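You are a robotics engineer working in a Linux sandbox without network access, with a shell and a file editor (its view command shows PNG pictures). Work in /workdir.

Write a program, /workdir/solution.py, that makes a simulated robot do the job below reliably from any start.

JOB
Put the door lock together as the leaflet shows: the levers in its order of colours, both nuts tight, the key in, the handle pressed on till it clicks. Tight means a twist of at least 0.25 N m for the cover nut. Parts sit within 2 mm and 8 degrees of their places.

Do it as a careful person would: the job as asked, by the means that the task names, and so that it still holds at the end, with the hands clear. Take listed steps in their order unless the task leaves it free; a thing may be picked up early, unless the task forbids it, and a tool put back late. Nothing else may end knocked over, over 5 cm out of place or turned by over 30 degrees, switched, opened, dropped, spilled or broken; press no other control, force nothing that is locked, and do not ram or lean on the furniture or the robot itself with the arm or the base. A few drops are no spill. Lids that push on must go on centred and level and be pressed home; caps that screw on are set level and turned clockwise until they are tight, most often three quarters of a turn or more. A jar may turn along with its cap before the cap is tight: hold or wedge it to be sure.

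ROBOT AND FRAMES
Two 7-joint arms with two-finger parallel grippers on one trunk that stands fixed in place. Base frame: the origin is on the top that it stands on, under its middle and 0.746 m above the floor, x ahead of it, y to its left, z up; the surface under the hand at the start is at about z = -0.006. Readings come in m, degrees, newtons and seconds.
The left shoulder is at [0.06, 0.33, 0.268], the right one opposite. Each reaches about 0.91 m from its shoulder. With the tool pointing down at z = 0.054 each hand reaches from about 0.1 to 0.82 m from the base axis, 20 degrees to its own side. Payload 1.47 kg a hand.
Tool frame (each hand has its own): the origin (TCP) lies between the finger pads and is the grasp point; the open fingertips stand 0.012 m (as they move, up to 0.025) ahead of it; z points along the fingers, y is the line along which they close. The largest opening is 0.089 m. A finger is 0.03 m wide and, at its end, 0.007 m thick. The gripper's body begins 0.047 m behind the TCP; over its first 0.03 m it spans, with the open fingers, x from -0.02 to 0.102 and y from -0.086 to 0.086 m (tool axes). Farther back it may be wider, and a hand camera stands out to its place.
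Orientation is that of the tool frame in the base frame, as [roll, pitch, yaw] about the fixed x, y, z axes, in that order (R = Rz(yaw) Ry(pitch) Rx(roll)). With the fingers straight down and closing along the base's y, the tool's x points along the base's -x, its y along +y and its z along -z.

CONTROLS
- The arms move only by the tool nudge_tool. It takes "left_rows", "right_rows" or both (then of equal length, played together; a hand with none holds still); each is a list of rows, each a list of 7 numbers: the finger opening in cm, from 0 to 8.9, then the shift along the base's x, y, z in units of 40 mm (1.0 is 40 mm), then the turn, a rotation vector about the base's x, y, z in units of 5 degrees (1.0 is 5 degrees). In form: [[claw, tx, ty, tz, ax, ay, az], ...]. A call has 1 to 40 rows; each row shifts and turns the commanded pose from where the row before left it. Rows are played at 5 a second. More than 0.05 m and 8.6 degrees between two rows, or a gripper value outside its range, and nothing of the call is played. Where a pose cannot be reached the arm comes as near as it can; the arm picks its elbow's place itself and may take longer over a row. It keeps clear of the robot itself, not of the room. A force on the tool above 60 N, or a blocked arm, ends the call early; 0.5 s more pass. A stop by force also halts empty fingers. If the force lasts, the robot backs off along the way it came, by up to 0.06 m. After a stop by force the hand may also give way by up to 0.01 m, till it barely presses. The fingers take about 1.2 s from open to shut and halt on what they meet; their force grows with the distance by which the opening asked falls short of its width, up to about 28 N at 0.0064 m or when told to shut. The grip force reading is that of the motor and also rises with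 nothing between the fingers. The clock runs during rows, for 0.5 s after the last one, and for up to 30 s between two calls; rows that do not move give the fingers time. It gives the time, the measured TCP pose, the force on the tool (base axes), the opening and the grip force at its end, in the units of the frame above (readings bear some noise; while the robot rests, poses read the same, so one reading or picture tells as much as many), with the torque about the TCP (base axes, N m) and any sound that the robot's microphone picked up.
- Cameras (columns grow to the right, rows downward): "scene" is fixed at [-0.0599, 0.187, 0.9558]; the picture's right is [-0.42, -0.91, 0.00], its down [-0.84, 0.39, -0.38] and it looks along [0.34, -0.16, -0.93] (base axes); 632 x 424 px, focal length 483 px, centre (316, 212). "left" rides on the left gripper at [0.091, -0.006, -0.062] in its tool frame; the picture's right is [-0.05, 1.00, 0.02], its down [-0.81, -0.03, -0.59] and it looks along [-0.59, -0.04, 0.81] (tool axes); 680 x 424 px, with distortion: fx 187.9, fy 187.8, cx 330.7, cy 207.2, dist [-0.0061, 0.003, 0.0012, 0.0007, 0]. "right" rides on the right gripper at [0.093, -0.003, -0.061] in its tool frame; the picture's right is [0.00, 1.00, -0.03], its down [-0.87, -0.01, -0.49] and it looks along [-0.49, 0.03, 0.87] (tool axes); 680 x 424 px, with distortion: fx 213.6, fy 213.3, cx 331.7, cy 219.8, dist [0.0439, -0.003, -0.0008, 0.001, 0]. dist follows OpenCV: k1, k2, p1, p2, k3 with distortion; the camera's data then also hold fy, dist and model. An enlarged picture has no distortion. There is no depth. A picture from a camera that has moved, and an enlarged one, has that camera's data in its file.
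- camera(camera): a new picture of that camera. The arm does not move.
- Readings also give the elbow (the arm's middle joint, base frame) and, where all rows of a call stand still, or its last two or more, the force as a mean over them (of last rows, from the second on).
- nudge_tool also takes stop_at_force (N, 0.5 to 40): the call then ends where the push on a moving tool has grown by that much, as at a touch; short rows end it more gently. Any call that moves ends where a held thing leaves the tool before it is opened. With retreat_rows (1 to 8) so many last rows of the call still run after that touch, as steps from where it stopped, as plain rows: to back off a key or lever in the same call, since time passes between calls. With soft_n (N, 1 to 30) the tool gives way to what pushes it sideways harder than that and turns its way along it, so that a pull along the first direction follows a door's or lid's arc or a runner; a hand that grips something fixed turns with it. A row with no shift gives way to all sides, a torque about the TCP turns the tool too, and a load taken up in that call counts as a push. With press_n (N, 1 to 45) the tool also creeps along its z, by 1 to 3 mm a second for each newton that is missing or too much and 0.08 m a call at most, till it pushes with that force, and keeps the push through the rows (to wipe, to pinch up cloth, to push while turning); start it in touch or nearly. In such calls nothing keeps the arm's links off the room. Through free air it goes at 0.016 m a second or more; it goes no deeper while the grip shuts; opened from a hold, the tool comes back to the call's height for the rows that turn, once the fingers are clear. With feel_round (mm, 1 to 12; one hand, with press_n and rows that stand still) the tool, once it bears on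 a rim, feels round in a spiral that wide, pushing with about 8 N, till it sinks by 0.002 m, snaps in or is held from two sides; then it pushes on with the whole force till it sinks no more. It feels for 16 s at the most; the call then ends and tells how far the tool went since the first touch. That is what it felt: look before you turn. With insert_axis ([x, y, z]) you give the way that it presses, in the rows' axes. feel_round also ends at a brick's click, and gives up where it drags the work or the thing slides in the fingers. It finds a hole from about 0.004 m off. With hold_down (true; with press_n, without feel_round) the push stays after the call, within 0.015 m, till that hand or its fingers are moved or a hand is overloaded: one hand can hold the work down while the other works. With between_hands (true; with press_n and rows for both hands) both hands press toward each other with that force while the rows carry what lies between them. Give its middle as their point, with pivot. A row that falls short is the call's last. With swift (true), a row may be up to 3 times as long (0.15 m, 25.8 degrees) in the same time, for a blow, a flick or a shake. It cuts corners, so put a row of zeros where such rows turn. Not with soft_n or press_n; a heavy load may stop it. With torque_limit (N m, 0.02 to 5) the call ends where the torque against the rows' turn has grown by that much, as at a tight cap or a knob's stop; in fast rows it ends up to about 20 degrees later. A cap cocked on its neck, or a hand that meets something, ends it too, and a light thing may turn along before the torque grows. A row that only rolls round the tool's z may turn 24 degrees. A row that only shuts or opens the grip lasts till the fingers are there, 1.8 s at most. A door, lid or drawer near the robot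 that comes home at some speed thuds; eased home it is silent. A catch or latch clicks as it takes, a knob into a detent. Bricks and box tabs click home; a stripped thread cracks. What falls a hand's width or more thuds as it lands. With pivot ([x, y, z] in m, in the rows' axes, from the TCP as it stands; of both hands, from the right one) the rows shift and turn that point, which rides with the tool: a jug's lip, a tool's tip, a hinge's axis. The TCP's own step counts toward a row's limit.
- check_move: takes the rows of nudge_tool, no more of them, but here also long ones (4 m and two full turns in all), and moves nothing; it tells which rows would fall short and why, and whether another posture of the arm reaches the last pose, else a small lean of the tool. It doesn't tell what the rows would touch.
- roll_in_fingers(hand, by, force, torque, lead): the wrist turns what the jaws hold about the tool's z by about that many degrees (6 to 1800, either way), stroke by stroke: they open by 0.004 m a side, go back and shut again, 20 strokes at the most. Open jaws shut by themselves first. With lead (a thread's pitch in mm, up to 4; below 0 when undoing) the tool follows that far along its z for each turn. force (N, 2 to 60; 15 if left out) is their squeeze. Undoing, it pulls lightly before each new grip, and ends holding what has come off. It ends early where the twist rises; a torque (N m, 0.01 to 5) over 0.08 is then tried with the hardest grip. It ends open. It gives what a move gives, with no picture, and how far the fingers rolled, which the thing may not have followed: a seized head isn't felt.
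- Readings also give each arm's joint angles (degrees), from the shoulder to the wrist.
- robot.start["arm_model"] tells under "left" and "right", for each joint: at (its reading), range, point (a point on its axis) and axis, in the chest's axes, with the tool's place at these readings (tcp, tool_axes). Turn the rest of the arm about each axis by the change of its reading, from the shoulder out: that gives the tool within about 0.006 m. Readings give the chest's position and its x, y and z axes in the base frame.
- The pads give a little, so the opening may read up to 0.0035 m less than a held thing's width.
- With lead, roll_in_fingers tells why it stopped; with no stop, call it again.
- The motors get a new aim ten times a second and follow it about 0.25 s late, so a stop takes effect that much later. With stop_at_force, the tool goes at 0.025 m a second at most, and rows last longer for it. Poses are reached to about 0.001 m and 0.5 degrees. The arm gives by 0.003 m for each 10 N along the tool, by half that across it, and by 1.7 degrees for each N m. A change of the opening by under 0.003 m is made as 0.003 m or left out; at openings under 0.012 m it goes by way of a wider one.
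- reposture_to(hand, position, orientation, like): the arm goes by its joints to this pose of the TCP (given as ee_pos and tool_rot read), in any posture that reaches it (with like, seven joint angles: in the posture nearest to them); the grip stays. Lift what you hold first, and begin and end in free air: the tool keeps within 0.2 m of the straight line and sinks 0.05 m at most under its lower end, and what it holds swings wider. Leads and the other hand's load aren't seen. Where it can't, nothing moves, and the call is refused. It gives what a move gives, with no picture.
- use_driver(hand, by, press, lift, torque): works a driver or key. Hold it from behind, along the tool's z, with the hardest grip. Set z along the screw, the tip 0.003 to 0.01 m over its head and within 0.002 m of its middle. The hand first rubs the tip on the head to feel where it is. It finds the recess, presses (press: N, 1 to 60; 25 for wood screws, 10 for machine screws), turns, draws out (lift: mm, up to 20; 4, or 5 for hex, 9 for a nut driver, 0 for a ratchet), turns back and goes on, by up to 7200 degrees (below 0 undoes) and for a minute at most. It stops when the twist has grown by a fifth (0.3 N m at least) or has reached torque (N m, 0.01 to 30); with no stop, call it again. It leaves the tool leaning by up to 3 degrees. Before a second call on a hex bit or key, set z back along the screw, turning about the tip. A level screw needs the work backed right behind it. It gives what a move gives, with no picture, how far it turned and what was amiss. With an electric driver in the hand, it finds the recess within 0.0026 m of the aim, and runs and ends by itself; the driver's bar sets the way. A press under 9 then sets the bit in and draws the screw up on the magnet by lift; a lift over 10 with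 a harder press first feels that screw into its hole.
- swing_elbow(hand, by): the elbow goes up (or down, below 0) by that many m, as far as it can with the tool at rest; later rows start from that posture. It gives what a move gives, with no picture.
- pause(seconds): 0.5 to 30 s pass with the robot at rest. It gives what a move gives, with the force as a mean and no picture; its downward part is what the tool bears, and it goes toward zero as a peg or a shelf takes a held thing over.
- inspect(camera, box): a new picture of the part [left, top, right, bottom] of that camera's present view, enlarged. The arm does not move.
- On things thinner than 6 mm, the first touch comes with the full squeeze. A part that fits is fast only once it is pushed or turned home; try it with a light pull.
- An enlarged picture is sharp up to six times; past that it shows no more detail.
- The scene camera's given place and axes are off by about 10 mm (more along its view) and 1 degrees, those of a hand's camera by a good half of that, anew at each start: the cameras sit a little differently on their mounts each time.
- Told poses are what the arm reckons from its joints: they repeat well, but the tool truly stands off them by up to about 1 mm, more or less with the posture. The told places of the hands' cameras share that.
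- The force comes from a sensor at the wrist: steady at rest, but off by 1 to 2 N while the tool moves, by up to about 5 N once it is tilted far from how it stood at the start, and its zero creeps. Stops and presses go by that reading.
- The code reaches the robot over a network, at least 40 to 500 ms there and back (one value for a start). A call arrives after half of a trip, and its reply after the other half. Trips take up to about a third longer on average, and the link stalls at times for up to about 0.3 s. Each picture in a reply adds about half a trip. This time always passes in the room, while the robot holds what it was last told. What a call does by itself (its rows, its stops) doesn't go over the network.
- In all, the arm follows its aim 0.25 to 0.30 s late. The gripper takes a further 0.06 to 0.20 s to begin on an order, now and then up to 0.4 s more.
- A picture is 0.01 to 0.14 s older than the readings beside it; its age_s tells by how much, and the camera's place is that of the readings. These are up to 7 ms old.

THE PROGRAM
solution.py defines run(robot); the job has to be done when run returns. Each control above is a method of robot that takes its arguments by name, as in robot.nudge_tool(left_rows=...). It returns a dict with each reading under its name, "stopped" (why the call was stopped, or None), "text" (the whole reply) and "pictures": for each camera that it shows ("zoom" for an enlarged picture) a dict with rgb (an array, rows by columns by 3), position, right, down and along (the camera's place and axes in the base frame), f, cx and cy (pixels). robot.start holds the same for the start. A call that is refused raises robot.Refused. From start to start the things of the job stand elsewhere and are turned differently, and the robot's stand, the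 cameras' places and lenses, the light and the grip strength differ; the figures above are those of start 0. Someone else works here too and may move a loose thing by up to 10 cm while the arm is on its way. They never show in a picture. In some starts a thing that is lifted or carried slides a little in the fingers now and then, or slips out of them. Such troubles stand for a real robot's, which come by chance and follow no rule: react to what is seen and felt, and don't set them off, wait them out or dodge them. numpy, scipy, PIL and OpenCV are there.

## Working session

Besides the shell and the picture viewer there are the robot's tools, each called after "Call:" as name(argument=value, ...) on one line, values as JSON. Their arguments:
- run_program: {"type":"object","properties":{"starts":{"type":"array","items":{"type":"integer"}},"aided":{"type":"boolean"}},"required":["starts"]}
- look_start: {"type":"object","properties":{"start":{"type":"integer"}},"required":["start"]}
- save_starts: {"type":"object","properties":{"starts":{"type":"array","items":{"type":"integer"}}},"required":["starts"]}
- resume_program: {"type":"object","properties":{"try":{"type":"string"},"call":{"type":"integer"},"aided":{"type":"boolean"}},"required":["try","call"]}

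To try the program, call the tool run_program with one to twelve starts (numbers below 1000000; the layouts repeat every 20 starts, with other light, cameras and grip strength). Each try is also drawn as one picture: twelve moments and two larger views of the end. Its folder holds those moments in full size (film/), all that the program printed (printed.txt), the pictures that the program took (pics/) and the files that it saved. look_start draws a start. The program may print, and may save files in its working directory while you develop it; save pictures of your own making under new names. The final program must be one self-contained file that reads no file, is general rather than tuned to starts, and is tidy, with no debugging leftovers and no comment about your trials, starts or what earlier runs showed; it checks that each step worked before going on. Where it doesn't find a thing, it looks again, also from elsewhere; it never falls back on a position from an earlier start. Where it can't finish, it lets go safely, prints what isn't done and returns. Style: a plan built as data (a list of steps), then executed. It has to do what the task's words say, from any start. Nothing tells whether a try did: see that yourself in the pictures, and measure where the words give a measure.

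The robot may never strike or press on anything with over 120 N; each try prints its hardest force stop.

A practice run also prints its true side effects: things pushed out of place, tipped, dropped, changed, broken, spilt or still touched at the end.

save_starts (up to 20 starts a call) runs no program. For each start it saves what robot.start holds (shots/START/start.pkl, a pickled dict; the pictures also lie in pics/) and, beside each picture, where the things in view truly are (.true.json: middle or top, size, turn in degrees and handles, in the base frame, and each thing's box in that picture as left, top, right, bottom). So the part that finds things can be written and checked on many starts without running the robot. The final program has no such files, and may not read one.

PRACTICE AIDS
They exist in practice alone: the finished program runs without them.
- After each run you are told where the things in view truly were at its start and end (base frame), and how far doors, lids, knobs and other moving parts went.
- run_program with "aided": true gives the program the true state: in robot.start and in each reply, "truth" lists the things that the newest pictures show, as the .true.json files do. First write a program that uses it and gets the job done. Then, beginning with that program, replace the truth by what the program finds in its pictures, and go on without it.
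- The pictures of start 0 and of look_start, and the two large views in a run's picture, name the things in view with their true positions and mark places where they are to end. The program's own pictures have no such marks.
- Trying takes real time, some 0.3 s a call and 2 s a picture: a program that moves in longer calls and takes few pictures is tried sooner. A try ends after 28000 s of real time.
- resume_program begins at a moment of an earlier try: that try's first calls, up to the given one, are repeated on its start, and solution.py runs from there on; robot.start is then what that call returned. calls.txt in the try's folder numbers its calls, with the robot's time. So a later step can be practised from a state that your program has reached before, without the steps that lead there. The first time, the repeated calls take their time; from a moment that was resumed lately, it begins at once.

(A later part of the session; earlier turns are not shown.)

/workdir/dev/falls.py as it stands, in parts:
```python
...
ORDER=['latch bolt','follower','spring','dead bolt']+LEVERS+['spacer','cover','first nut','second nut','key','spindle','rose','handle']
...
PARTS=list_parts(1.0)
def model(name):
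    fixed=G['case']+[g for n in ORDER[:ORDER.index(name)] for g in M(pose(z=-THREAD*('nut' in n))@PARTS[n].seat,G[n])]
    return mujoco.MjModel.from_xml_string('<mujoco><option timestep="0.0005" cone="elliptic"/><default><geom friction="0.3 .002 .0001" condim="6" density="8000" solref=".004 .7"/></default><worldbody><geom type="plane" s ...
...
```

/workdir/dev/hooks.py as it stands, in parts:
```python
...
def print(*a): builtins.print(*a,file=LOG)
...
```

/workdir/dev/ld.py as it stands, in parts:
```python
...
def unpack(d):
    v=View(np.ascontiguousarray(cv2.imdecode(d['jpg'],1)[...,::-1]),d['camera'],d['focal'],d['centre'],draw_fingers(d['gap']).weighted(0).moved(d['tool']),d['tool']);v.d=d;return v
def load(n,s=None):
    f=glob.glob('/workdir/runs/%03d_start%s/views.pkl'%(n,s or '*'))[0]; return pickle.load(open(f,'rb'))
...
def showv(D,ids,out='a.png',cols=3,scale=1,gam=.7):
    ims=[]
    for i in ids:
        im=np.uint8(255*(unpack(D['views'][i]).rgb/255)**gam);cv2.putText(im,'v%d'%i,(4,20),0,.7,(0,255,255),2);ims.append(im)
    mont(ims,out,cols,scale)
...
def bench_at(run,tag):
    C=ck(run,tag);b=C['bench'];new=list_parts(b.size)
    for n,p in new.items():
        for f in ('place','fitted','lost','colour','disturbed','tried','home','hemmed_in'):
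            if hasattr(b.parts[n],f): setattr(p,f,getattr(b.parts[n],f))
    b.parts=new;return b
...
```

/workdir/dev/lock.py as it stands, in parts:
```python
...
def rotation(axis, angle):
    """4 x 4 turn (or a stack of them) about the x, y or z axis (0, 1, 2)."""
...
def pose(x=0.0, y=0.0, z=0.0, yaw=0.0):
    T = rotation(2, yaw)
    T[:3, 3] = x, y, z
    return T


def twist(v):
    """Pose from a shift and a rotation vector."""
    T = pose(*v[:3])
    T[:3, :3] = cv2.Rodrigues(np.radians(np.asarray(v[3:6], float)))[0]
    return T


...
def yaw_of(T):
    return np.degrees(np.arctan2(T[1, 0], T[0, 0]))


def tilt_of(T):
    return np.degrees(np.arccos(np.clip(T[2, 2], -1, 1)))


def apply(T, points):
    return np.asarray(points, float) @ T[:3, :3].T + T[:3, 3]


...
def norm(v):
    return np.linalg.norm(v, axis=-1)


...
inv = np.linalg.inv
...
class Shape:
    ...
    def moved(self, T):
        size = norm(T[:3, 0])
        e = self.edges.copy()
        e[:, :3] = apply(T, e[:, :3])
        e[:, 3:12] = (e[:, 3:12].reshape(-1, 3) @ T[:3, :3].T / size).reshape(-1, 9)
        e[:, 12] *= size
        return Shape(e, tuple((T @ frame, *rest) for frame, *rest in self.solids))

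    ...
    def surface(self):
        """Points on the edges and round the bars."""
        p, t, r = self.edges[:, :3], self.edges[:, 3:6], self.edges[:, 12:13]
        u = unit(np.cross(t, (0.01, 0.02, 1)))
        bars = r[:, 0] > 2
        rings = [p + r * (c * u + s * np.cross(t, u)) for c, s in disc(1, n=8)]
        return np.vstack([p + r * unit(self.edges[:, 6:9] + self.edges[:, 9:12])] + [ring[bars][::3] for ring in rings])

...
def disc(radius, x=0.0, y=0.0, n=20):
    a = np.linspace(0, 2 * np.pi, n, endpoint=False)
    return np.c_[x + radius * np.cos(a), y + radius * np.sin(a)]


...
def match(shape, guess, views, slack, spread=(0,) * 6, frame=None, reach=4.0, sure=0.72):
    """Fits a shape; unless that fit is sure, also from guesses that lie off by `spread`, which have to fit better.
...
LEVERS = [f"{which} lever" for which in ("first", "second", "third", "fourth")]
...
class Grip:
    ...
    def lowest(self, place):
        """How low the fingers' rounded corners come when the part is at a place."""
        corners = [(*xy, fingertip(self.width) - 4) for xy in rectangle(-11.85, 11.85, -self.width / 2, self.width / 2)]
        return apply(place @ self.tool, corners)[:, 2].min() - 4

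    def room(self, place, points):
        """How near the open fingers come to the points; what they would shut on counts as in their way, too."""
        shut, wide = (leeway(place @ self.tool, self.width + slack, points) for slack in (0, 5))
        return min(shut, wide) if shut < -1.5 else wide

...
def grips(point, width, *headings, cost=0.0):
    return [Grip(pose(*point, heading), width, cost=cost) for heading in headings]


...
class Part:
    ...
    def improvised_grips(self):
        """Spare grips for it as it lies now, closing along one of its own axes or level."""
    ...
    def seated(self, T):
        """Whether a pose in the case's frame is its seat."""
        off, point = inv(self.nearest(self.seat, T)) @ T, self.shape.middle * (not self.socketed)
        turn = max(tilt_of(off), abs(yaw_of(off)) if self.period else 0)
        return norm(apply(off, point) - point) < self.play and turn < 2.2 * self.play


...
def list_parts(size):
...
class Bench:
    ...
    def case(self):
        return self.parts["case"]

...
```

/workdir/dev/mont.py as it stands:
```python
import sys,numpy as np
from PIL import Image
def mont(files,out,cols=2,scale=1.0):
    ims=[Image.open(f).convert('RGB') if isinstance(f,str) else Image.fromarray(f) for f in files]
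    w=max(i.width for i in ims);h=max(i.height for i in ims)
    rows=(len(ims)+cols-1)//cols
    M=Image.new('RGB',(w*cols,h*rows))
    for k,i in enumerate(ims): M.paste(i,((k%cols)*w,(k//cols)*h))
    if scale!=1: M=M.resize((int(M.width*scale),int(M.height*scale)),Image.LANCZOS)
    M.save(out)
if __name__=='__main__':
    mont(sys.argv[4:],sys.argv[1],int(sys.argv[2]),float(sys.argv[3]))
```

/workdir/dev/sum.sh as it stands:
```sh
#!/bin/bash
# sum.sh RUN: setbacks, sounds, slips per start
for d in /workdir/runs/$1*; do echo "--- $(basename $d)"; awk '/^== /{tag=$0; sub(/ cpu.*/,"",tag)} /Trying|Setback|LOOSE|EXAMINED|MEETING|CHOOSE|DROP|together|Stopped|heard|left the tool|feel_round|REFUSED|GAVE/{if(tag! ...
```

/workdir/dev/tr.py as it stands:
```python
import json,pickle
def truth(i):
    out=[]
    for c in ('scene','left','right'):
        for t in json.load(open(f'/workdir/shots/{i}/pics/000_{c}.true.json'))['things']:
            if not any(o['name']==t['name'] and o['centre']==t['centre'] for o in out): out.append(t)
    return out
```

```bash
cd /workdir; cat src/40_*.py | sed -n 75,163p; sed -n 68,106p src/45_*.py; dev/sum.sh 065_start143 150 | sed -n '/== set_in fourth/,$p' | grep -v "EXAMINED case" | sed -n 14,75p
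```

```text
    strips = [cv2.remap(view.tone, (grid + k * along[:, None]).astype(np.float32), None, cv2.INTER_LINEAR,
                        borderMode=cv2.BORDER_REPLICATE) for k in (-2, 0, 2)]
    mean = sum(strips) / 3
    slope = norm(mean[:, 2:] - mean[:, :-2]) / 2
    skew = norm(strips[2] - strips[0])[:, 2:-2] / 4
    left, mid, right = slope[:, :-2], slope[:, 1:-1], slope[:, 2:]
    peak = (mid > left) & (mid >= right)
    strength = peak * mid ** 2 / (mid ** 2 + 0.016 ** 2 + (2.5 * skew) ** 2) * (0.85 + 0.15 * np.tanh(mid / 0.1))
    offset = steps[2:-2] + peak * 0.5 * (left - right) / np.minimum(left - 2 * mid + right, -1e-9)
    best = np.arange(len(p))[:, None], np.argsort(-strength, axis=1)[:, :5]
    return p, m, w, pixel, offset[best] * pixel[:, None], strength[best]


def probe_all(shape, T, views, reach):
    return Probes(*map(np.concatenate, zip(*(probe(shape, T, view, reach) for view in views))))


@dataclass
class Fit:
    """A measured pose, the share of the shape's edges that the pictures bear out, and how much of it shows."""
    pose: np.ndarray
    score: float = 0.0
    seen: float = 0.0
    size: float = 1.0


def ranked(fits):
    return sorted(fits, key=lambda found: -found.score)


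def best_start(probes, J, reach, slack):
    """The shift and turn, on a coarse grid, that brings most probes onto an edge."""
    pick = slice(None, None, len(J) // 250 + 1)
    w, J = probes.weights[pick], J[pick] * slack
    gain, axes = np.linalg.eigh(J.T @ (J * w[:, None]) / w.sum())
    gain, axes = np.sqrt(np.maximum(gain[-3:], 1e-9)), axes[:, -3:]
    step = max(reach / 9, 0.2)
    spans = [np.arange(-n, n + 1) * step / g for g in gain for n in [int(min(0.7 * reach, 2.5 * g) / step)]]
    grid = np.stack(np.meshgrid(*spans), -1).reshape(-1, 3) @ axes.T
    bins = np.arange(-60, 61) * step / 3
    table = (probes.strengths[pick, :, None] * np.exp(-0.5 * ((probes.offsets[pick, :, None] - bins) / step) ** 2))
    index = np.clip(np.rint(grid @ J.T * 3 / step).astype(int) + 60, 0, 120)
    score = table.max(1)[np.arange(len(J)), index] @ w / w.sum() - 0.004 * norm(grid) ** 2
    return grid[score.argmax()] * slack, step


def fit(shape, guess, views, slack, reach=3.0, stretch=1e-6):
    """Lays a shape's edges onto the pictures' edges.

    `slack` tells how far the guess may be off along and about the shape's axes, `stretch` how far its size.
    """
    slack = np.r_[slack, stretch]
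    total = np.zeros(7)
    for stage, span in enumerate((reach, max(reach / 3, 1.0), 0.8)):
        probes = probe_all(shape.scaled(1 + total[6]), guess @ twist(total), views, span)
        if len(probes.points) < 12:
            return Fit(guess)
        p, m = probes.points, probes.normals
        J = np.c_[m, np.radians(np.cross(p, m)), (p * m).sum(1)]
        x, coarse = best_start(probes, J, reach, slack) if stage == 0 else (np.zeros(7), span / 3)
        fine = 0.1 + 0.5 * probes.pixel
        for blur in np.geomspace(1.5 * coarse, 0.03, 8):
            offset, belief = probes.nearest(J @ x, fine + blur)
            w = belief * probes.weights / (fine + blur) ** 2 / 8
            x = np.linalg.solve(J.T @ (J * w[:, None]) + np.diag(slack ** -2), J.T @ (w * offset) - total / slack ** 2)
        total += x
    belief = probes.nearest(J @ x, 1.6 * fine)[1]
    return Fit(guess @ twist(total), belief @ probes.weights / probes.weights.sum(), probes.weights.sum(), 1 + total[6])


def match(shape, guess, views, slack, spread=(0,) * 6, frame=None, reach=4.0, sure=0.72):
    """Fits a shape; unless that fit is sure, also from guesses that lie off by `spread`, which have to fit better.

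    Slack and spread go by the axes of `frame`, or else by the base's axes through the shape's middle.
    """
    def merit(found):
        off = twist_of(inv(frame) @ found.pose) / slack
        return found.score - 0.015 * np.log1p(off @ off) * max(50 / (found.seen + 1), 1) ** 2

    frame = pose(*apply(guess, shape.middle)) if frame is None else frame
    shape = shape.moved(inv(frame) @ guess)
    best = fit(shape, frame, views, slack, reach)
    if best.seen and best.score < sure:
        starts = itertools.product(*({-off, 0, off} for off in spread))
        other = max((fit(shape, frame @ twist(start), views, slack, reach) for start in starts), key=merit)
        for _ in range(2):
            other = fit(shape, other.pose, views, slack, reach)
            best = other if merit(other) > merit(best) + 0.03 else best
    return replace(best, pose=best.pose @ inv(frame) @ guess)
        if allowed:
            spots = self.low + self.cell * np.mgrid[:nx:4, :ny:4].T
            best *= cv2.resize(np.uint8(allowed(np.insert(spots, 2, z, axis=-1))), (nx, ny))
        found = []
        for _ in range(count):
            j, i = np.unravel_index(best.argmax(), best.shape)
            spot = pose(*(self.low + self.cell * np.array([i, j])), z, best_yaw[j, i])
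            found += [spot @ pose(yaw=flip) @ pose(*-middle) for flip in (0, 180) if flip < span or not flip]
            cv2.circle(best, (int(i), int(j)), 7, 0, -1)
        return found

    def candidates(self, shape, z, yaws=(0, 360), count=6, allowed=None, height_slack=0.7, stretch=1e-6):
        """Searches for a shape, and rates each find by the pictures from the two places that see it best."""
        stations = [list(group) for _, group in itertools.groupby(self.views, lambda view: view.station)]
        slack, found = (2, 2, height_slack, 0.1, 0.1, 4), []
        for guess in self.search(shape, z, yaws, count, allowed):
            points = apply(guess, shape.sample(30))
            merit = np.array([np.max([view.merit(points) for view in views], axis=0).mean() for views in stations])
            best = np.argsort(-merit)[:2]
            fits = [fit(shape, guess, stations[k], slack, 2.4 * self.cell, stretch) for k in best]
            found.append(replace(fits[0], score=np.average([f.score for f in fits], weights=merit[best] ** 3 + 1e-9)))
        return ranked(found)


def tumbled_fits(shape, attitudes, views, point, reach, judge):
    """Searches each picture round a point for a shape in many attitudes; all together tell its height."""
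    def in_sight(fits):
        most = max(found.seen for found in fits)
        return ranked(judge(found) for found in fits if found.seen >= 0.45 * most)

    fits, slack = [], (3, 3, 4, 8, 8, 4)
    for view in views:
        chart = Chart([view], point - reach, point + reach, max(0.9, shape.extent.max() / 70))
        guesses = (guess @ attitude for attitude in attitudes for lying in [shape.moved(attitude)]
                   for guess in chart.search(lying, point[2] - lying.middle[2], (0, 360), 2)[::2])
        for glimpse in ranked(match(shape, guess, [view], (2, 2, 1, 8, 8, 5), sure=0) for guess in guesses)[:25]:
            ray = unit(view.camera[:3, 3] - apply(glimpse.pose, shape.middle))
            fits += [match(shape, pose(*ray * up) @ glimpse.pose, views, slack, sure=0) for up in (-9, 0, 9, 18)]
    return in_sight([match(shape, found.pose, views, slack, (0, 0, 0, 10, 10, 0)) for found in in_sight(fits)[:12]])
   LOOSE fourth lever [-95.1   15.1  -12.37 -10.78   6.45 -85.45]
   CHOOSE right [  -5.   -9.   -4.    3.   14. -134.] lean 0.0 w 27.9 cost 24 SPARE room 6.6 at [319. 120.   2.   2. -17. 168.] v142 7s
PRINT Setback: the fourth lever is not where it should be.
   EXAMINED fourth lever at [374. 104.   1.] -> 0.87 [374.  103.1   0.9] up [ 0. -0.  1.] low -0.8 v150 5s
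   LOOSE fourth lever [-97.21  95.33 -14.79  -0.12   0.12 -81.68]
   CHOOSE right [ 23.   0.   0.   0.   0. -90.] lean 0 w 61.0 cost 0 SPARE room 7.4 at [397. 100.  -1.   0.  -0. 173.] v151 3s
   MEETING inf 1s
PRINT Setback: the fourth lever has to be gripped anew.
   EXAMINED fourth lever at [381.  24.   2.] -> 0.83 [381.   24.5   0.4] up [-0.  0.  1.] low -1.4 v161 7s
   LOOSE fourth lever [   2.23  105.36  -15.38    0.15    0.05 -168.15]
   CHOOSE left [41.  0.  0.  0.  0.  0.] lean 1 w 25.0 cost 22  room 0.7 at [379.   2.  -1.  -0.   0.  86.] v162 4s
   #438 t787 l repos [278.6   3.2 131.6] g0.0 F [-0.3 -0.3  0. ] [-76.  -6.  19. 141.   4.  46.  33.] cl125  stopped (left hand): the held thing left 
PRINT Setback: the left arm was stopped: stopped (left hand): the held thing left the tool; the commanded pose is now the measured one.
   EXAMINED fourth lever at [253.   9.  10.] -> 0.52 [253.3  10.   15.9] up [-0. -0. -1.] low 14.2 v171 9s
   EXAMINED fourth lever at [308. -14.  26.] -> 0.34 [311.9 -12.5  11.6] up [ 0. -0. -1.] low 9.9 v174 9s
   EXAMINED fourth lever at [278. -28.   2.] -> 0.28 [278.3 -25.4  17.3] up [-0. -0. -1.] low 15.6 v177 9s
   EXAMINED/RUMMAGED fourth lever at [279.  12.] -> 0.48 [326.9   1.1  53.6] up [-0.01 -0.98 -0.21] low 40.5 v183 127s
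   LOOSE fourth lever [   5.56  -18.22    2.71 -179.96    0.48    0.25]
   CHOOSE right [  -5.  -10.    3.   69. -166.    0.] lean 0.0 w 27.8 cost 24 SPARE room -1.5 at [ 260.   32.   17. -108.  144.   -0.] v184 11s
PRINT Setback: the fourth lever is not where it should be.
   EXAMINED fourth lever at [254.   9.  10.] -> 0.52 [253.3   9.9  15.4] up [ 0. -0. -1.] low 13.8 v191 9s
   EXAMINED fourth lever at [342.  36.  10.] -> 0.33 [336.8  48.2   7.3] up [ 0.  0. -1.] low 5.6 v194 8s
   EXAMINED fourth lever at [274.   9.   2.] -> 0.51 [254.1  10.   14.8] up [-0.  0. -1.] low 13.1 v197 9s
   EXAMINED/RUMMAGED fourth lever at [253.  10.] -> 0.49 [288.5  97.9  13.3] up [-0.01  0.96 -0.27] low 0.3 v203 122s
   LOOSE fourth lever [   5.65  -18.46    2.25 -179.96   -0.36    0.24]
   CHOOSE right [  -5.  -10.    3.   69. -166.    0.] lean 0.0 w 27.8 cost 24 SPARE room -2.0 at [ 259.   32.   17. -109.  143.   -0.] v204 11s
PRINT Setback: the fourth lever is not where it should be.
   EXAMINED fourth lever at [253.   9.  10.] -> 0.53 [253.2  10.   16.1] up [-0. -0. -1.] low 14.4 v211 9s
   EXAMINED fourth lever at [324. -17.  26.] -> 0.30 [310.  -12.3   7.2] up [ 0.01  0.15 -0.99] low 3.6 v214 9s
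   EXAMINED fourth lever at [239. -15.   2.] -> 0.75 [253.9   9.5  14. ] up [-0.   -0.42 -0.91] low 7.2 v217 9s
   LOOSE fourth lever [   5.85  -18.47    0.75 -155.18   -0.59    0.45]
   CHOOSE right [  3.  -0.   3.  -0. 180.   0.] lean -20 w 24.3 cost 10 SPARE room -0.3 at [259.  32.  15. -99. 129. -28.] v218 12s
   #562 t1183 r nudge [249.3  33.9  56. ] g0.0 F [ 0.4 -0.1  0.3]  stopped in row 3 (right hand): the held thing left the tool; the commanded pose is 
PRINT Setback: the right hand did not get there: stopped in row 3 (right hand): the held thing left the tool; the commanded pose is now the measured o
   EXAMINED fourth lever at [274.   1.  10.] -> 0.52 [273.5   2.   15.5] up [-0. -0. -1.] low 13.7 v226 9s
   EXAMINED fourth lever at [329. -23.  18.] -> 0.36 [331.8 -21.4  11.4] up [ 0.  0. -1.] low 9.7 v229 9s
   EXAMINED fourth lever at [342. -26.  26.] -> 0.33 [331.3 -21.8  14.5] up [ 0.  0. -1.] low 12.9 v232 9s
   EXAMINED/RUMMAGED fourth lever at [254.  10.] -> 0.56 [342.9 -32.3  14.2] up [-0.02  0.97 -0.24] low 0.9 v238 126s
   LOOSE fourth lever [ 67.72  77.67   0.39  -0.28 140.79 110.05]
   CHOOSE right [ 23.   3.   2. -79. -80. -61.] lean 0.0 w 60.4 cost 11 SPARE room 2.4 at [335. -54.  15.  87.  66.  50.] v239 6s
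PRINT Setback: the fourth lever is not where it should be.
   EXAMINED fourth lever at [270.   2.  10.] -> 0.72 [273.8   1.5  14.2] up [-0.   -0.42 -0.91] low 7.3 v247 8s
   LOOSE fourth lever [   8.15    3.23    0.88 -154.9     0.54    0.14]
   CHOOSE right [  20.   -0.    3.   -0. -180.    0.] lean 0.0 w 24.6 cost 20 SPARE room -1.8 at [280.  24.  15. -98. 130. -29.] v248 10s
PRINT Setback: the hand met something over the fourth lever.
   LOOSE fourth lever [   7.91    4.19    0.9  -154.92    0.67    0.13]
   CHOOSE right [  20.   -0.    3.   -0. -180.    0.] lean 0.0 w 24.6 cost 20 SPARE room -1.7 at [281.  24.  15. -98. 130. -29.] v249 10s
PRINT Setback: the fingers missed the fourth lever.
   EXAMINED fourth lever at [280.   1.  10.] -> 0.51 [280.4   1.9  12.3] up [ 0. -0. -1.] low 10.5 v264 9s
   EXAMINED fourth lever at [351. -26.  17.] -> 0.31 [337.8 -21.6  16.6] up [ 0.  0. -1.] low 15.0 v267 9s
   EXAMINED fourth lever at [333. -20.  34.] -> 0.32 [337.4 -21.7  17.4] up [ 0.  0. -1.] low 15.7 v270 7s
   EXAMINED/RUMMAGED fourth lever at [278.   3.] -> 0.38 [355.  -31.7  32.1] up [-0.19  0.93 -0.3 ] low 14.4 v276 126s
   LOOSE fourth lever [  5.57 -18.63  -1.43 179.97   1.3   -0.05]
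   EXAMINED fourth lever at [280.   2.  10.] -> 0.54 [279.4   2.4  14.8] up [ 0. -0. -1.] low 13.2 v291 8s
   EXAMINED fourth lever at [353. -30.   2.] -> 0.29 [336.5 -22.9  16.9] up [ 0.17  0.26 -0.95] low 7.9 v294 9s
   EXAMINED fourth lever at [337. -13.  26.] -> 0.32 [337.5 -21.5  11.2] up [ 0.  0. -1.] low 9.5 v297 7s
   EXAMINED/RUMMAGED fourth lever at [280.   3.] -> 0.40 [351.6 -31.6  29.5] up [ 0.21  0.93 -0.31] low 12.9 v303 127s
   CHOOSE left [ -5. -10.   3. -69. 166.  -0.] lean 0.0 w 27.8 cost 24 SPARE room -2.4 at [ 285.   24.   16. -109.  143.   -0.] v304 12s
PRINT Setback: the fourth lever is not where it should be.
   EXAMINED fourth lever at [281.   2.  10.] -> 0.54 [280.3   2.2  12.6] up [ 0.  0. -1.] low 10.9 v311 9s
   EXAMINED fourth lever at [352. -25.  18.] -> 0.32 [338.6 -20.6   9.5] up [-0.  0. -1.] low 7.8 v314 8s
   EXAMINED fourth lever at [266. -21.  26.] -> 0.76 [280.1   1.9  13.8] up [ 0.   -0.41 -0.91] low 7.3 v317 9s
```

```bash
cd /workdir/dev; export OMP_NUM_THREADS=1; cat > t72.py <<'E'
from ld import *
D=load(65,143)
showv(D,[215,216,217,218,219,220],cols=3,scale=.8)
b=bench_at('065_start143','set_in fourth lever');P=b.parts['fourth lever']
for last,xy in((171,(253.3,10,15.9)),(191,(253.3,9.9,15.4)),(226,(273.5,2,15.5)),(264,(280.4,1.9,12.3)),(291,(279.4,2.4,14.8))):
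    V=[unpack(D['views'][i]) for i in range(last-2,last+1)]
    T=pose(*xy,yaw_of(b.case.place))@rotation(0,180)@pose(*-P.shape.middle)
    lv=match(P.shape,T,V,(3,3,4,.4,.4,4),(0,0,0,0,0,8))
    out=[]
    for sp in (16,24,30):
        t=time.time();f=match(P.shape,lv.pose,V,(3,3,4,8,8,4),(0,0,6,sp,sp,0));out.append('%d: %.2f t%d %.1fs'%(sp,f.score,tilt_of(f.pose),time.time()-t))
    print(last,'%.2f'%lv.score,out)
E
python t72.py; grep -n "" ../runs/065_start143/log.txt | sed -n '/v218 12s/,/#563 /p' | cut -c1-200
```

```text
171 0.52 ['16: 0.85 t155 0.9s', '24: 0.85 t155 0.9s', '30: 0.84 t155 0.9s']
191 0.54 ['16: 0.84 t155 0.9s', '24: 0.84 t155 0.9s', '30: 0.84 t155 0.9s']
226 0.54 ['16: 0.84 t155 0.9s', '24: 0.84 t155 1.0s', '30: 0.85 t155 0.9s']
264 0.51 ['16: 0.77 t155 0.9s', '24: 0.77 t155 0.9s', '30: 0.77 t155 1.0s']
291 0.54 ['16: 0.80 t155 0.9s', '24: 0.80 t155 1.0s', '30: 0.80 t155 1.0s']
871:   CHOOSE right [  3.  -0.   3.  -0. 180.   0.] lean -20 w 24.3 cost 10 SPARE room -0.3 at [259.  32.  15. -99. 129. -28.] v218 12s
872:   #549 t1162 l repos [296.3 350.6 594. ] g89.0 F [ 0.2 -0.8  0. ] [  4. -20.   1.  70.   0. 130.  -1.] cl125  
873:   #550 t1164 r repos [ 213.4 -377.5  539.8] g89.0 F [-0.7 -1.   0.9] [  9. -16.   2.  87. -27. 154.  15.] cl27  
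874:   #551 t1167 r repos [ 352.8 -233.7  203.3] g89.0 F [-0.3 -0.6  0.5] [ 77.   0. -30. 131. -36.  95.  38.] cl94  
875:   #552 t1169 r repos [ 477.6 -393.9  294.2] g89.0 F [-0.5 -0.9  0.6] [ 57.   2. -45. 111. -38.  91.  57.] cl49  
876:   #553 t1171 r repos [248.7  33.4 135.9] g89.0 F [0.2 0.  0.4] [124. -22. -55. 152. -74.  39.  47.] cl38  
877:      fit359 v218 fourth lever: 0.83 seen 158 [-0.15 -0.7   0.3   0.01  0.05  0.19] 0.0s 
878:   #555 t1173 r nudge [248.8  33.5 135.9] g29.1 F [ 0.5 -0.1  0.3]  
879:   #556 t1177 r nudge [240.6  35.3  55.1] g29.4 F [-2.3 -1.7  4.7] {'stop_at_force': 6} 
880:      fit360 v219 fourth lever: 0.84 seen 126 [-0.26  0.24 -0.05  0.05 -0.15 -0.36] 0.0s 
881:   #558 t1179 r pause [240.6  35.3  55. ] g29.4 F [-2.3 -1.6  4.5] {'seconds': 0.6} 
882:   #559 t1180 r nudge [245.3  36.   44.6] g30.7 F [-2.4  2.1  4.6] {'stop_at_force': 5} 
883:   #560 t1181 r nudge [247.5  35.3  39.8] g31.4 F [-2.5  1.2  4. ] {'stop_at_force': 5} 
884:   #561 t1182 r nudge [250.7  33.6  41.5] g17.3 F [ 1.3 -1.5 11.2]  
885:   #562 t1183 r nudge [249.3  33.9  56. ] g0.0 F [ 0.4 -0.1  0.3]  stopped in row 3 (right hand): the held thing left the tool; the commanded pose is now the measured one
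886:PRINT Setback: the right hand did not get there: stopped in row 3 (right hand): the held thing left the tool; the commanded pose is now the measured one.
887:   #563 t1185 r nudge [249.2  34.   56.1] g28.8 F [ 0.3 -0.1  0.4]  
```

View /workdir/dev/a.png

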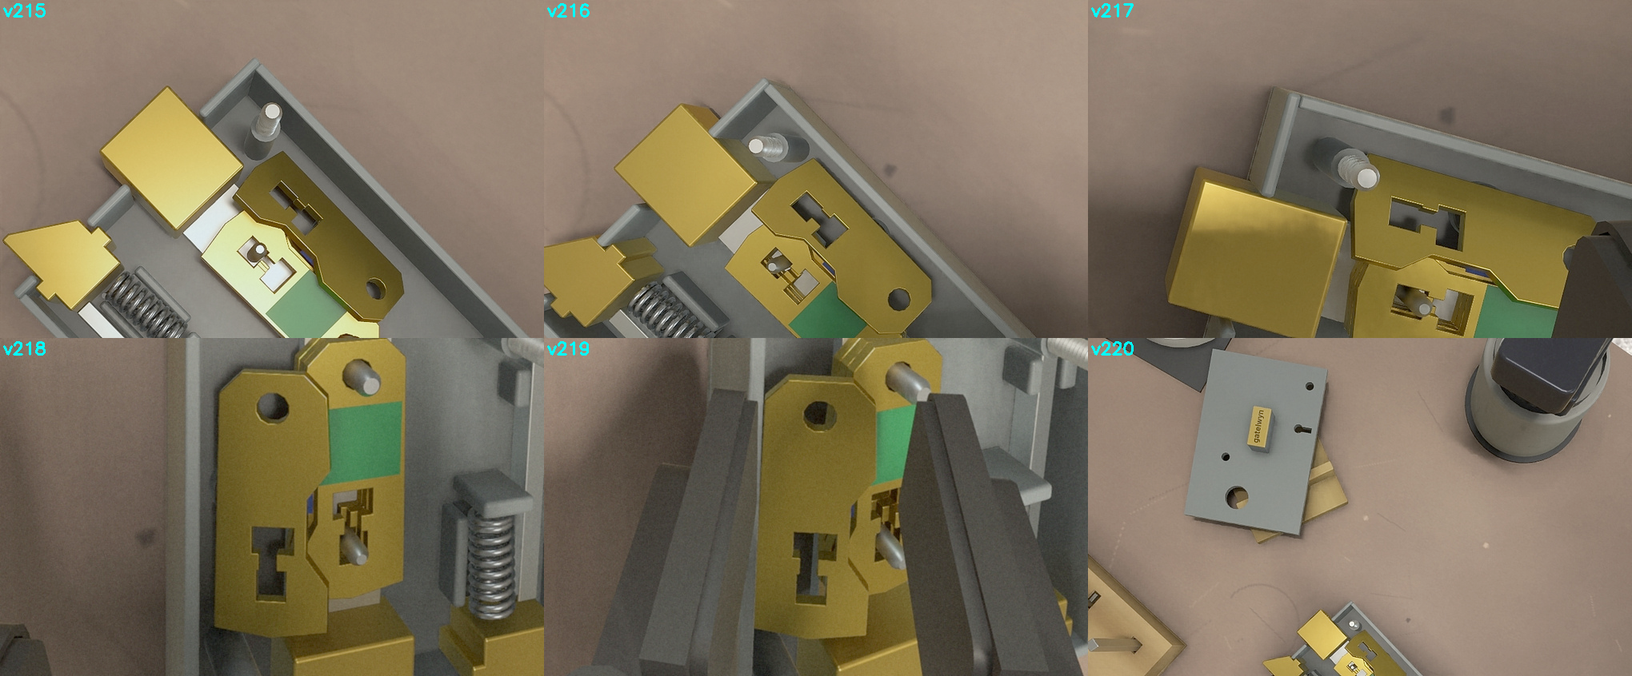

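```bash
cd /workdir/dev; export OMP_NUM_THREADS=1
cat > t73.py <<'E'
from falls import *
rng=np.random.default_rng(2);out={}
for name in LEVERS:
    m=model(name);d=mujoco.MjData(m);P=PARTS[name];out[name]=[]
    for k in range(40):
        mujoco.mj_resetData(m,d);r=rng.uniform(0,45);u=disc(1,n=360)[rng.integers(360)];g=P.grips[0].frame
        T=pose(*r*u,105-P.seat[2,3])@P.seat@g@twist((0,0,0,*rng.normal(0,4,2),rng.normal(0,r/3)))@inv(g)
        d.qpos[:]=np.r_[T[:3,3]/1e3,np.roll(Rotation.from_matrix(T[:3,:3]).as_quat(),1)];d.qvel[:]=np.r_[-u*rng.uniform(0,.1),0,rng.normal(0,1.5,3)]
        mujoco.mj_step(m,d,4000)
        T=pose(*d.qpos[:3]*1e3);T[:3,:3]=Rotation.from_quat(np.roll(d.qpos[3:],-1)).as_matrix();out[name].append(T)
pickle.dump(out,open('falls2.pkl','wb'))
E
time python t73.py
cat > t74.py <<'E'
import sys
from ld import *
from falls import ORDER
P=list_parts(1.0);F=pickle.load(open('falls2.pkl','rb'))
def things(name): return sum((P[n].shape.moved(P[n].seat) for n in ORDER[:ORDER.index(name)]),P['case'].shape)
for name in LEVERS[int(sys.argv[1])::2]:
    allp=things(name).surface();p=P[name];ok=0
    for k,T in enumerate(F[name]):
        if p.seated(T): ok+=1;continue
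        p.place=T;mid=apply(T,p.shape.middle);pts=allp[norm((allp-mid)[:,:2])<75]
        best=-9,
        for g in p.leaning_grips+sorted(p.improvised_grips(),key=lambda g:g.cost)[::2]:
            if tilt_of(T@g.frame)<70 and g.lowest(T)>-1: best=max(best,(g.room(T,pts),g.lean,g.width,g.cost))
            if best[0]>0.5: break
        if best[0]>0: ok+=1
        else: print(name[:6],k,mid,'yaw %d tilt %d pitch %d'%(yaw_of(T),tilt_of(T),np.degrees(np.arcsin(T[2,0]))),np.array(best),flush=True)
    print(name,'ok',ok)
E
python t74.py 0 > o0.txt & python t74.py 1 > o1.txt; wait; cat o0.txt o1.txt
```

```text
first  0 [19.77  5.52  6.57] yaw -5 tilt 10 pitch 0 [-3.54  0.   24.51 17.71]
first  1 [2.29 4.82 6.57] yaw -1 tilt 168 pitch 0 [ -2.39 -45.    60.75  14.  ]
first  2 [-6.52  7.05  6.37] yaw 4 tilt 11 pitch 0 [-1.98 28.   24.9  18.  ]
first  3 [-0.38  6.68  6.34] yaw 1 tilt 10 pitch 0 [-2.23 -1.   24.9  22.  ]
first  5 [-6.6   6.64  6.49] yaw 6 tilt 9 pitch -1 [-2.09 28.   24.9  18.  ]
first  6 [12.01  5.1   6.59] yaw -3 tilt 169 pitch 0 [ -2.88 -20.    60.75  10.  ]
first  8 [  0.64 -24.48   7.24] yaw 28 tilt 7 pitch 3 [-0.06  0.   25.03 25.08]
first  9 [-10.21 -34.4    6.52] yaw -1 tilt 175 pitch 4 [-0.17  0.   60.6  12.58]
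first  11 [ 21.34 -26.23   8.16] yaw -8 tilt 2 pitch 0 [-2.24  0.   23.62 26.65]
first  12 [-9.94  3.65  8.29] yaw 23 tilt 8 pitch -5 [-3.69  0.   25.03 23.33]
first  18 [ -6.71 -25.75  10.27] yaw 25 tilt 30 pitch 0 [-0.3   0.   60.6  16.52]
first  19 [ -8.96 -32.52   7.28] yaw -1 tilt 7 pitch 4 [-0.08  0.   60.6  12.27]
first  21 [18.88  5.1   6.56] yaw -2 tilt 10 pitch 0 [-3.46  0.   24.53 19.62]
first  22 [19.08  7.2  13.7 ] yaw 9 tilt 32 pitch 0 [-2.08  1.   60.75 22.  ]
first  24 [ 22.57 -21.31  16.61] yaw -3 tilt 31 pitch 15 [-3.68 -1.   60.75 22.  ]
first  26 [ 21.77 -28.26   8.23] yaw -5 tilt 1 pitch 0 [-3.9   0.   61.76 13.53]
first  28 [17.11  9.99  9.81] yaw -17 tilt 167 pitch 8 [-3.42  0.   60.6  16.41]
first  29 [ 20.75 -25.44  11.27] yaw -21 tilt 16 pitch 3 [-0.54  0.   23.59 25.19]
first  31 [16.42 -2.16  7.55] yaw -32 tilt 0 pitch 0 [ -1.04 -20.    24.9   10.  ]
first  32 [  6.86 -35.28   7.78] yaw 0 tilt 173 pitch 6 [-1.23  0.   60.6  17.09]
first  33 [1.2  4.4  6.76] yaw -7 tilt 169 pitch 1 [ -2.13 -45.    60.75  14.  ]
first  34 [  9.71 -35.17   8.11] yaw 0 tilt 7 pitch 7 [-2.67  0.   60.6  15.37]
first  35 [25.53  6.81 14.21] yaw 5 tilt 157 pitch 14 [-0.15  0.   24.03 18.98]
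first  39 [ 14.97 -16.89  17.29] yaw 16 tilt 23 pitch -10 [-1.16  0.   20.73 14.49]
first lever ok 16
third  0 [ -8.71 -34.49   6.59] yaw -1 tilt 175 pitch 4 [-0.54  0.   60.6  12.58]
third  7 [  5.01 -36.    13.09] yaw 0 tilt 156 pitch -5 [-2.21 28.   60.75 18.  ]
third  8 [ 1.47  7.39 13.1 ] yaw 0 tilt 156 pitch 10 [-3.79  0.   27.99 21.73]
third  11 [23.46 11.22 11.7 ] yaw 3 tilt 138 pitch 0 [-4.26  0.   60.6  16.37]
third  12 [  7.45 -36.    11.04] yaw 0 tilt 156 pitch 5 [-1.34 15.   60.75 12.  ]
third  18 [ 20.27 -30.75  11.04] yaw -5 tilt 17 pitch -1 [-1.75 28.   24.9  18.  ]
third  19 [-1.51  7.88  9.45] yaw 0 tilt 27 pitch 0 [-3.68 28.   60.75 18.  ]
third  21 [15.55  5.74 10.1 ] yaw 0 tilt 30 pitch 0 [-4.5   0.   60.76 10.68]
third  27 [ 26.97 -24.63  17.59] yaw 32 tilt 25 pitch 21 [-1.01  0.   24.9  27.24]
third  34 [-35.45  -7.14   7.73] yaw 69 tilt 162 pitch 0 [-2.85  0.   24.9  26.65]
third  35 [ 14.49 -30.68  11.02] yaw 0 tilt 17 pitch 0 [-2.43  0.   24.51 20.11]
third  37 [ 23.72 -13.36  21.07] yaw -12 tilt 25 pitch 6 [-1.19  0.   24.4  18.21]
third  39 [ -2.53 -32.6   11.1 ] yaw 2 tilt 145 pitch 0 [-0.93  0.   60.67 13.82]
third lever ok 27
second 1 [20.82  2.39 15.25] yaw 16 tilt 9 pitch 8 [-0.25  0.   24.4  16.21]
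second 2 [34.75  5.53 17.63] yaw 3 tilt 20 pitch 15 [-0.46  0.   24.07 23.47]
second 4 [25.64  8.9  16.15] yaw 11 tilt 31 pitch -1 [-3.09 15.   60.75 12.  ]
second 5 [ 22.33 -13.03  17.56] yaw 22 tilt 35 pitch 1 [ -3.26 -45.    60.75  14.  ]
second 9 [ -3.5  -33.68  11.21] yaw 7 tilt 37 pitch 0 [-2.98  0.   60.93 12.32]
second 10 [ 17.69 -28.18   9.73] yaw -11 tilt 8 pitch -1 [-3.57  0.   23.71 26.68]
second 11 [ 32.56 -26.9   16.23] yaw 22 tilt 19 pitch 19 [-1.58  0.   25.03 28.41]
second 13 [  7.11 -36.    12.64] yaw 0 tilt 157 pitch -4 [-2.81 28.   60.75 18.  ]
second 15 [43.16 -1.2  20.03] yaw -22 tilt 19 pitch 18 [ -0.08 -45.    60.75  14.  ]
second 18 [14.65  9.63 10.64] yaw -18 tilt 12 pitch 11 [-3.44 28.   24.9  18.  ]
second 19 [16.51 10.88 10.93] yaw -1 tilt 143 pitch 0 [ -4.22 -45.    60.75  14.  ]
second 21 [-1.    9.41 12.07] yaw 0 tilt 135 pitch 0 [-3.51  0.   23.62 26.35]
second 23 [0.94 4.11 9.14] yaw -8 tilt 161 pitch 2 [-2.87 28.   60.75 18.  ]
second 24 [15.14  5.21  8.52] yaw 0 tilt 21 pitch 0 [-3.57  0.   24.45 19.63]
second 31 [ 11.32 -14.17  10.32] yaw -69 tilt 0 pitch 0 [-2.28  0.   24.02 23.65]
second 32 [0.6  7.22 8.  ] yaw 0 tilt 19 pitch 0 [-3.25 28.   60.75 18.  ]
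second 36 [23.49 11.22 11.7 ] yaw 3 tilt 138 pitch 0 [-4.28  0.   60.6  16.37]
second 37 [  0.15 -35.62  10.36] yaw 0 tilt 164 pitch 7 [-0.14  0.   60.6  14.07]
second 38 [ 17.13 -36.    12.06] yaw 0 tilt 156 pitch -6 [-3.78 -1.   24.2  22.  ]
second 39 [  5.78 -36.    11.74] yaw 0 tilt 157 pitch 0 [-0.61 28.   60.75 18.  ]
second lever ok 20
fourth 0 [-8.89 11.1  10.95] yaw 30 tilt 36 pitch 0 [-4.31  0.   60.47 10.19]
fourth 1 [-8.2  11.17 10.79] yaw 26 tilt 35 pitch 0 [-4.52  0.   60.6  15.79]
fourth 2 [ 18.5  -36.    11.87] yaw 0 tilt 156 pitch -4 [-4.37 15.   24.2  12.  ]
fourth 5 [15.29  6.6  11.45] yaw -1 tilt 37 pitch 0 [-4.39  0.   60.6  13.39]
fourth 6 [  7.95 -36.    11.07] yaw 0 tilt 156 pitch 5 [ -2.02 -45.    60.75  14.  ]
fourth 8 [  7.1  -36.    11.03] yaw 0 tilt 156 pitch 5 [ -1.52 -45.    60.75  14.  ]
fourth 10 [-13.16 -35.44   8.98] yaw 0 tilt 18 pitch 2 [-0.65 -1.   60.75 22.  ]
fourth 12 [ -7.06 -34.42   6.68] yaw -1 tilt 175 pitch 4 [-1.47  0.   60.6  12.58]
fourth 13 [  8.08 -40.48  15.5 ] yaw -2 tilt 121 pitch 4 [-2.31  0.    2.75 29.29]
fourth 14 [14.11 11.14 10.98] yaw -1 tilt 143 pitch 0 [ -3.35 -45.    60.75  14.  ]
fourth 16 [-32.05 -27.61  10.08] yaw -19 tilt 149 pitch 0 [-2.92  0.   24.9  28.15]
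fourth 23 [-6.64  9.35 10.57] yaw 6 tilt 33 pitch 0 [-5.75  0.   61.11 15.23]
fourth 25 [24.75  2.12 16.71] yaw -41 tilt 26 pitch 20 [-1.26 28.   24.9  18.  ]
fourth 30 [ 9.68  7.49 11.43] yaw -2 tilt 39 pitch 0 [-1.67  1.   60.75 22.  ]
fourth 36 [14.06  9.23 14.02] yaw -27 tilt 20 pitch 16 [-0.59  0.   24.84 23.55]
fourth 37 [11.97  7.2  11.42] yaw -2 tilt 39 pitch 0 [-2.45  0.   60.6  13.  ]
fourth lever ok 24
real	0m14.134s
user	0m13.956s
sys	0m0.048s
```

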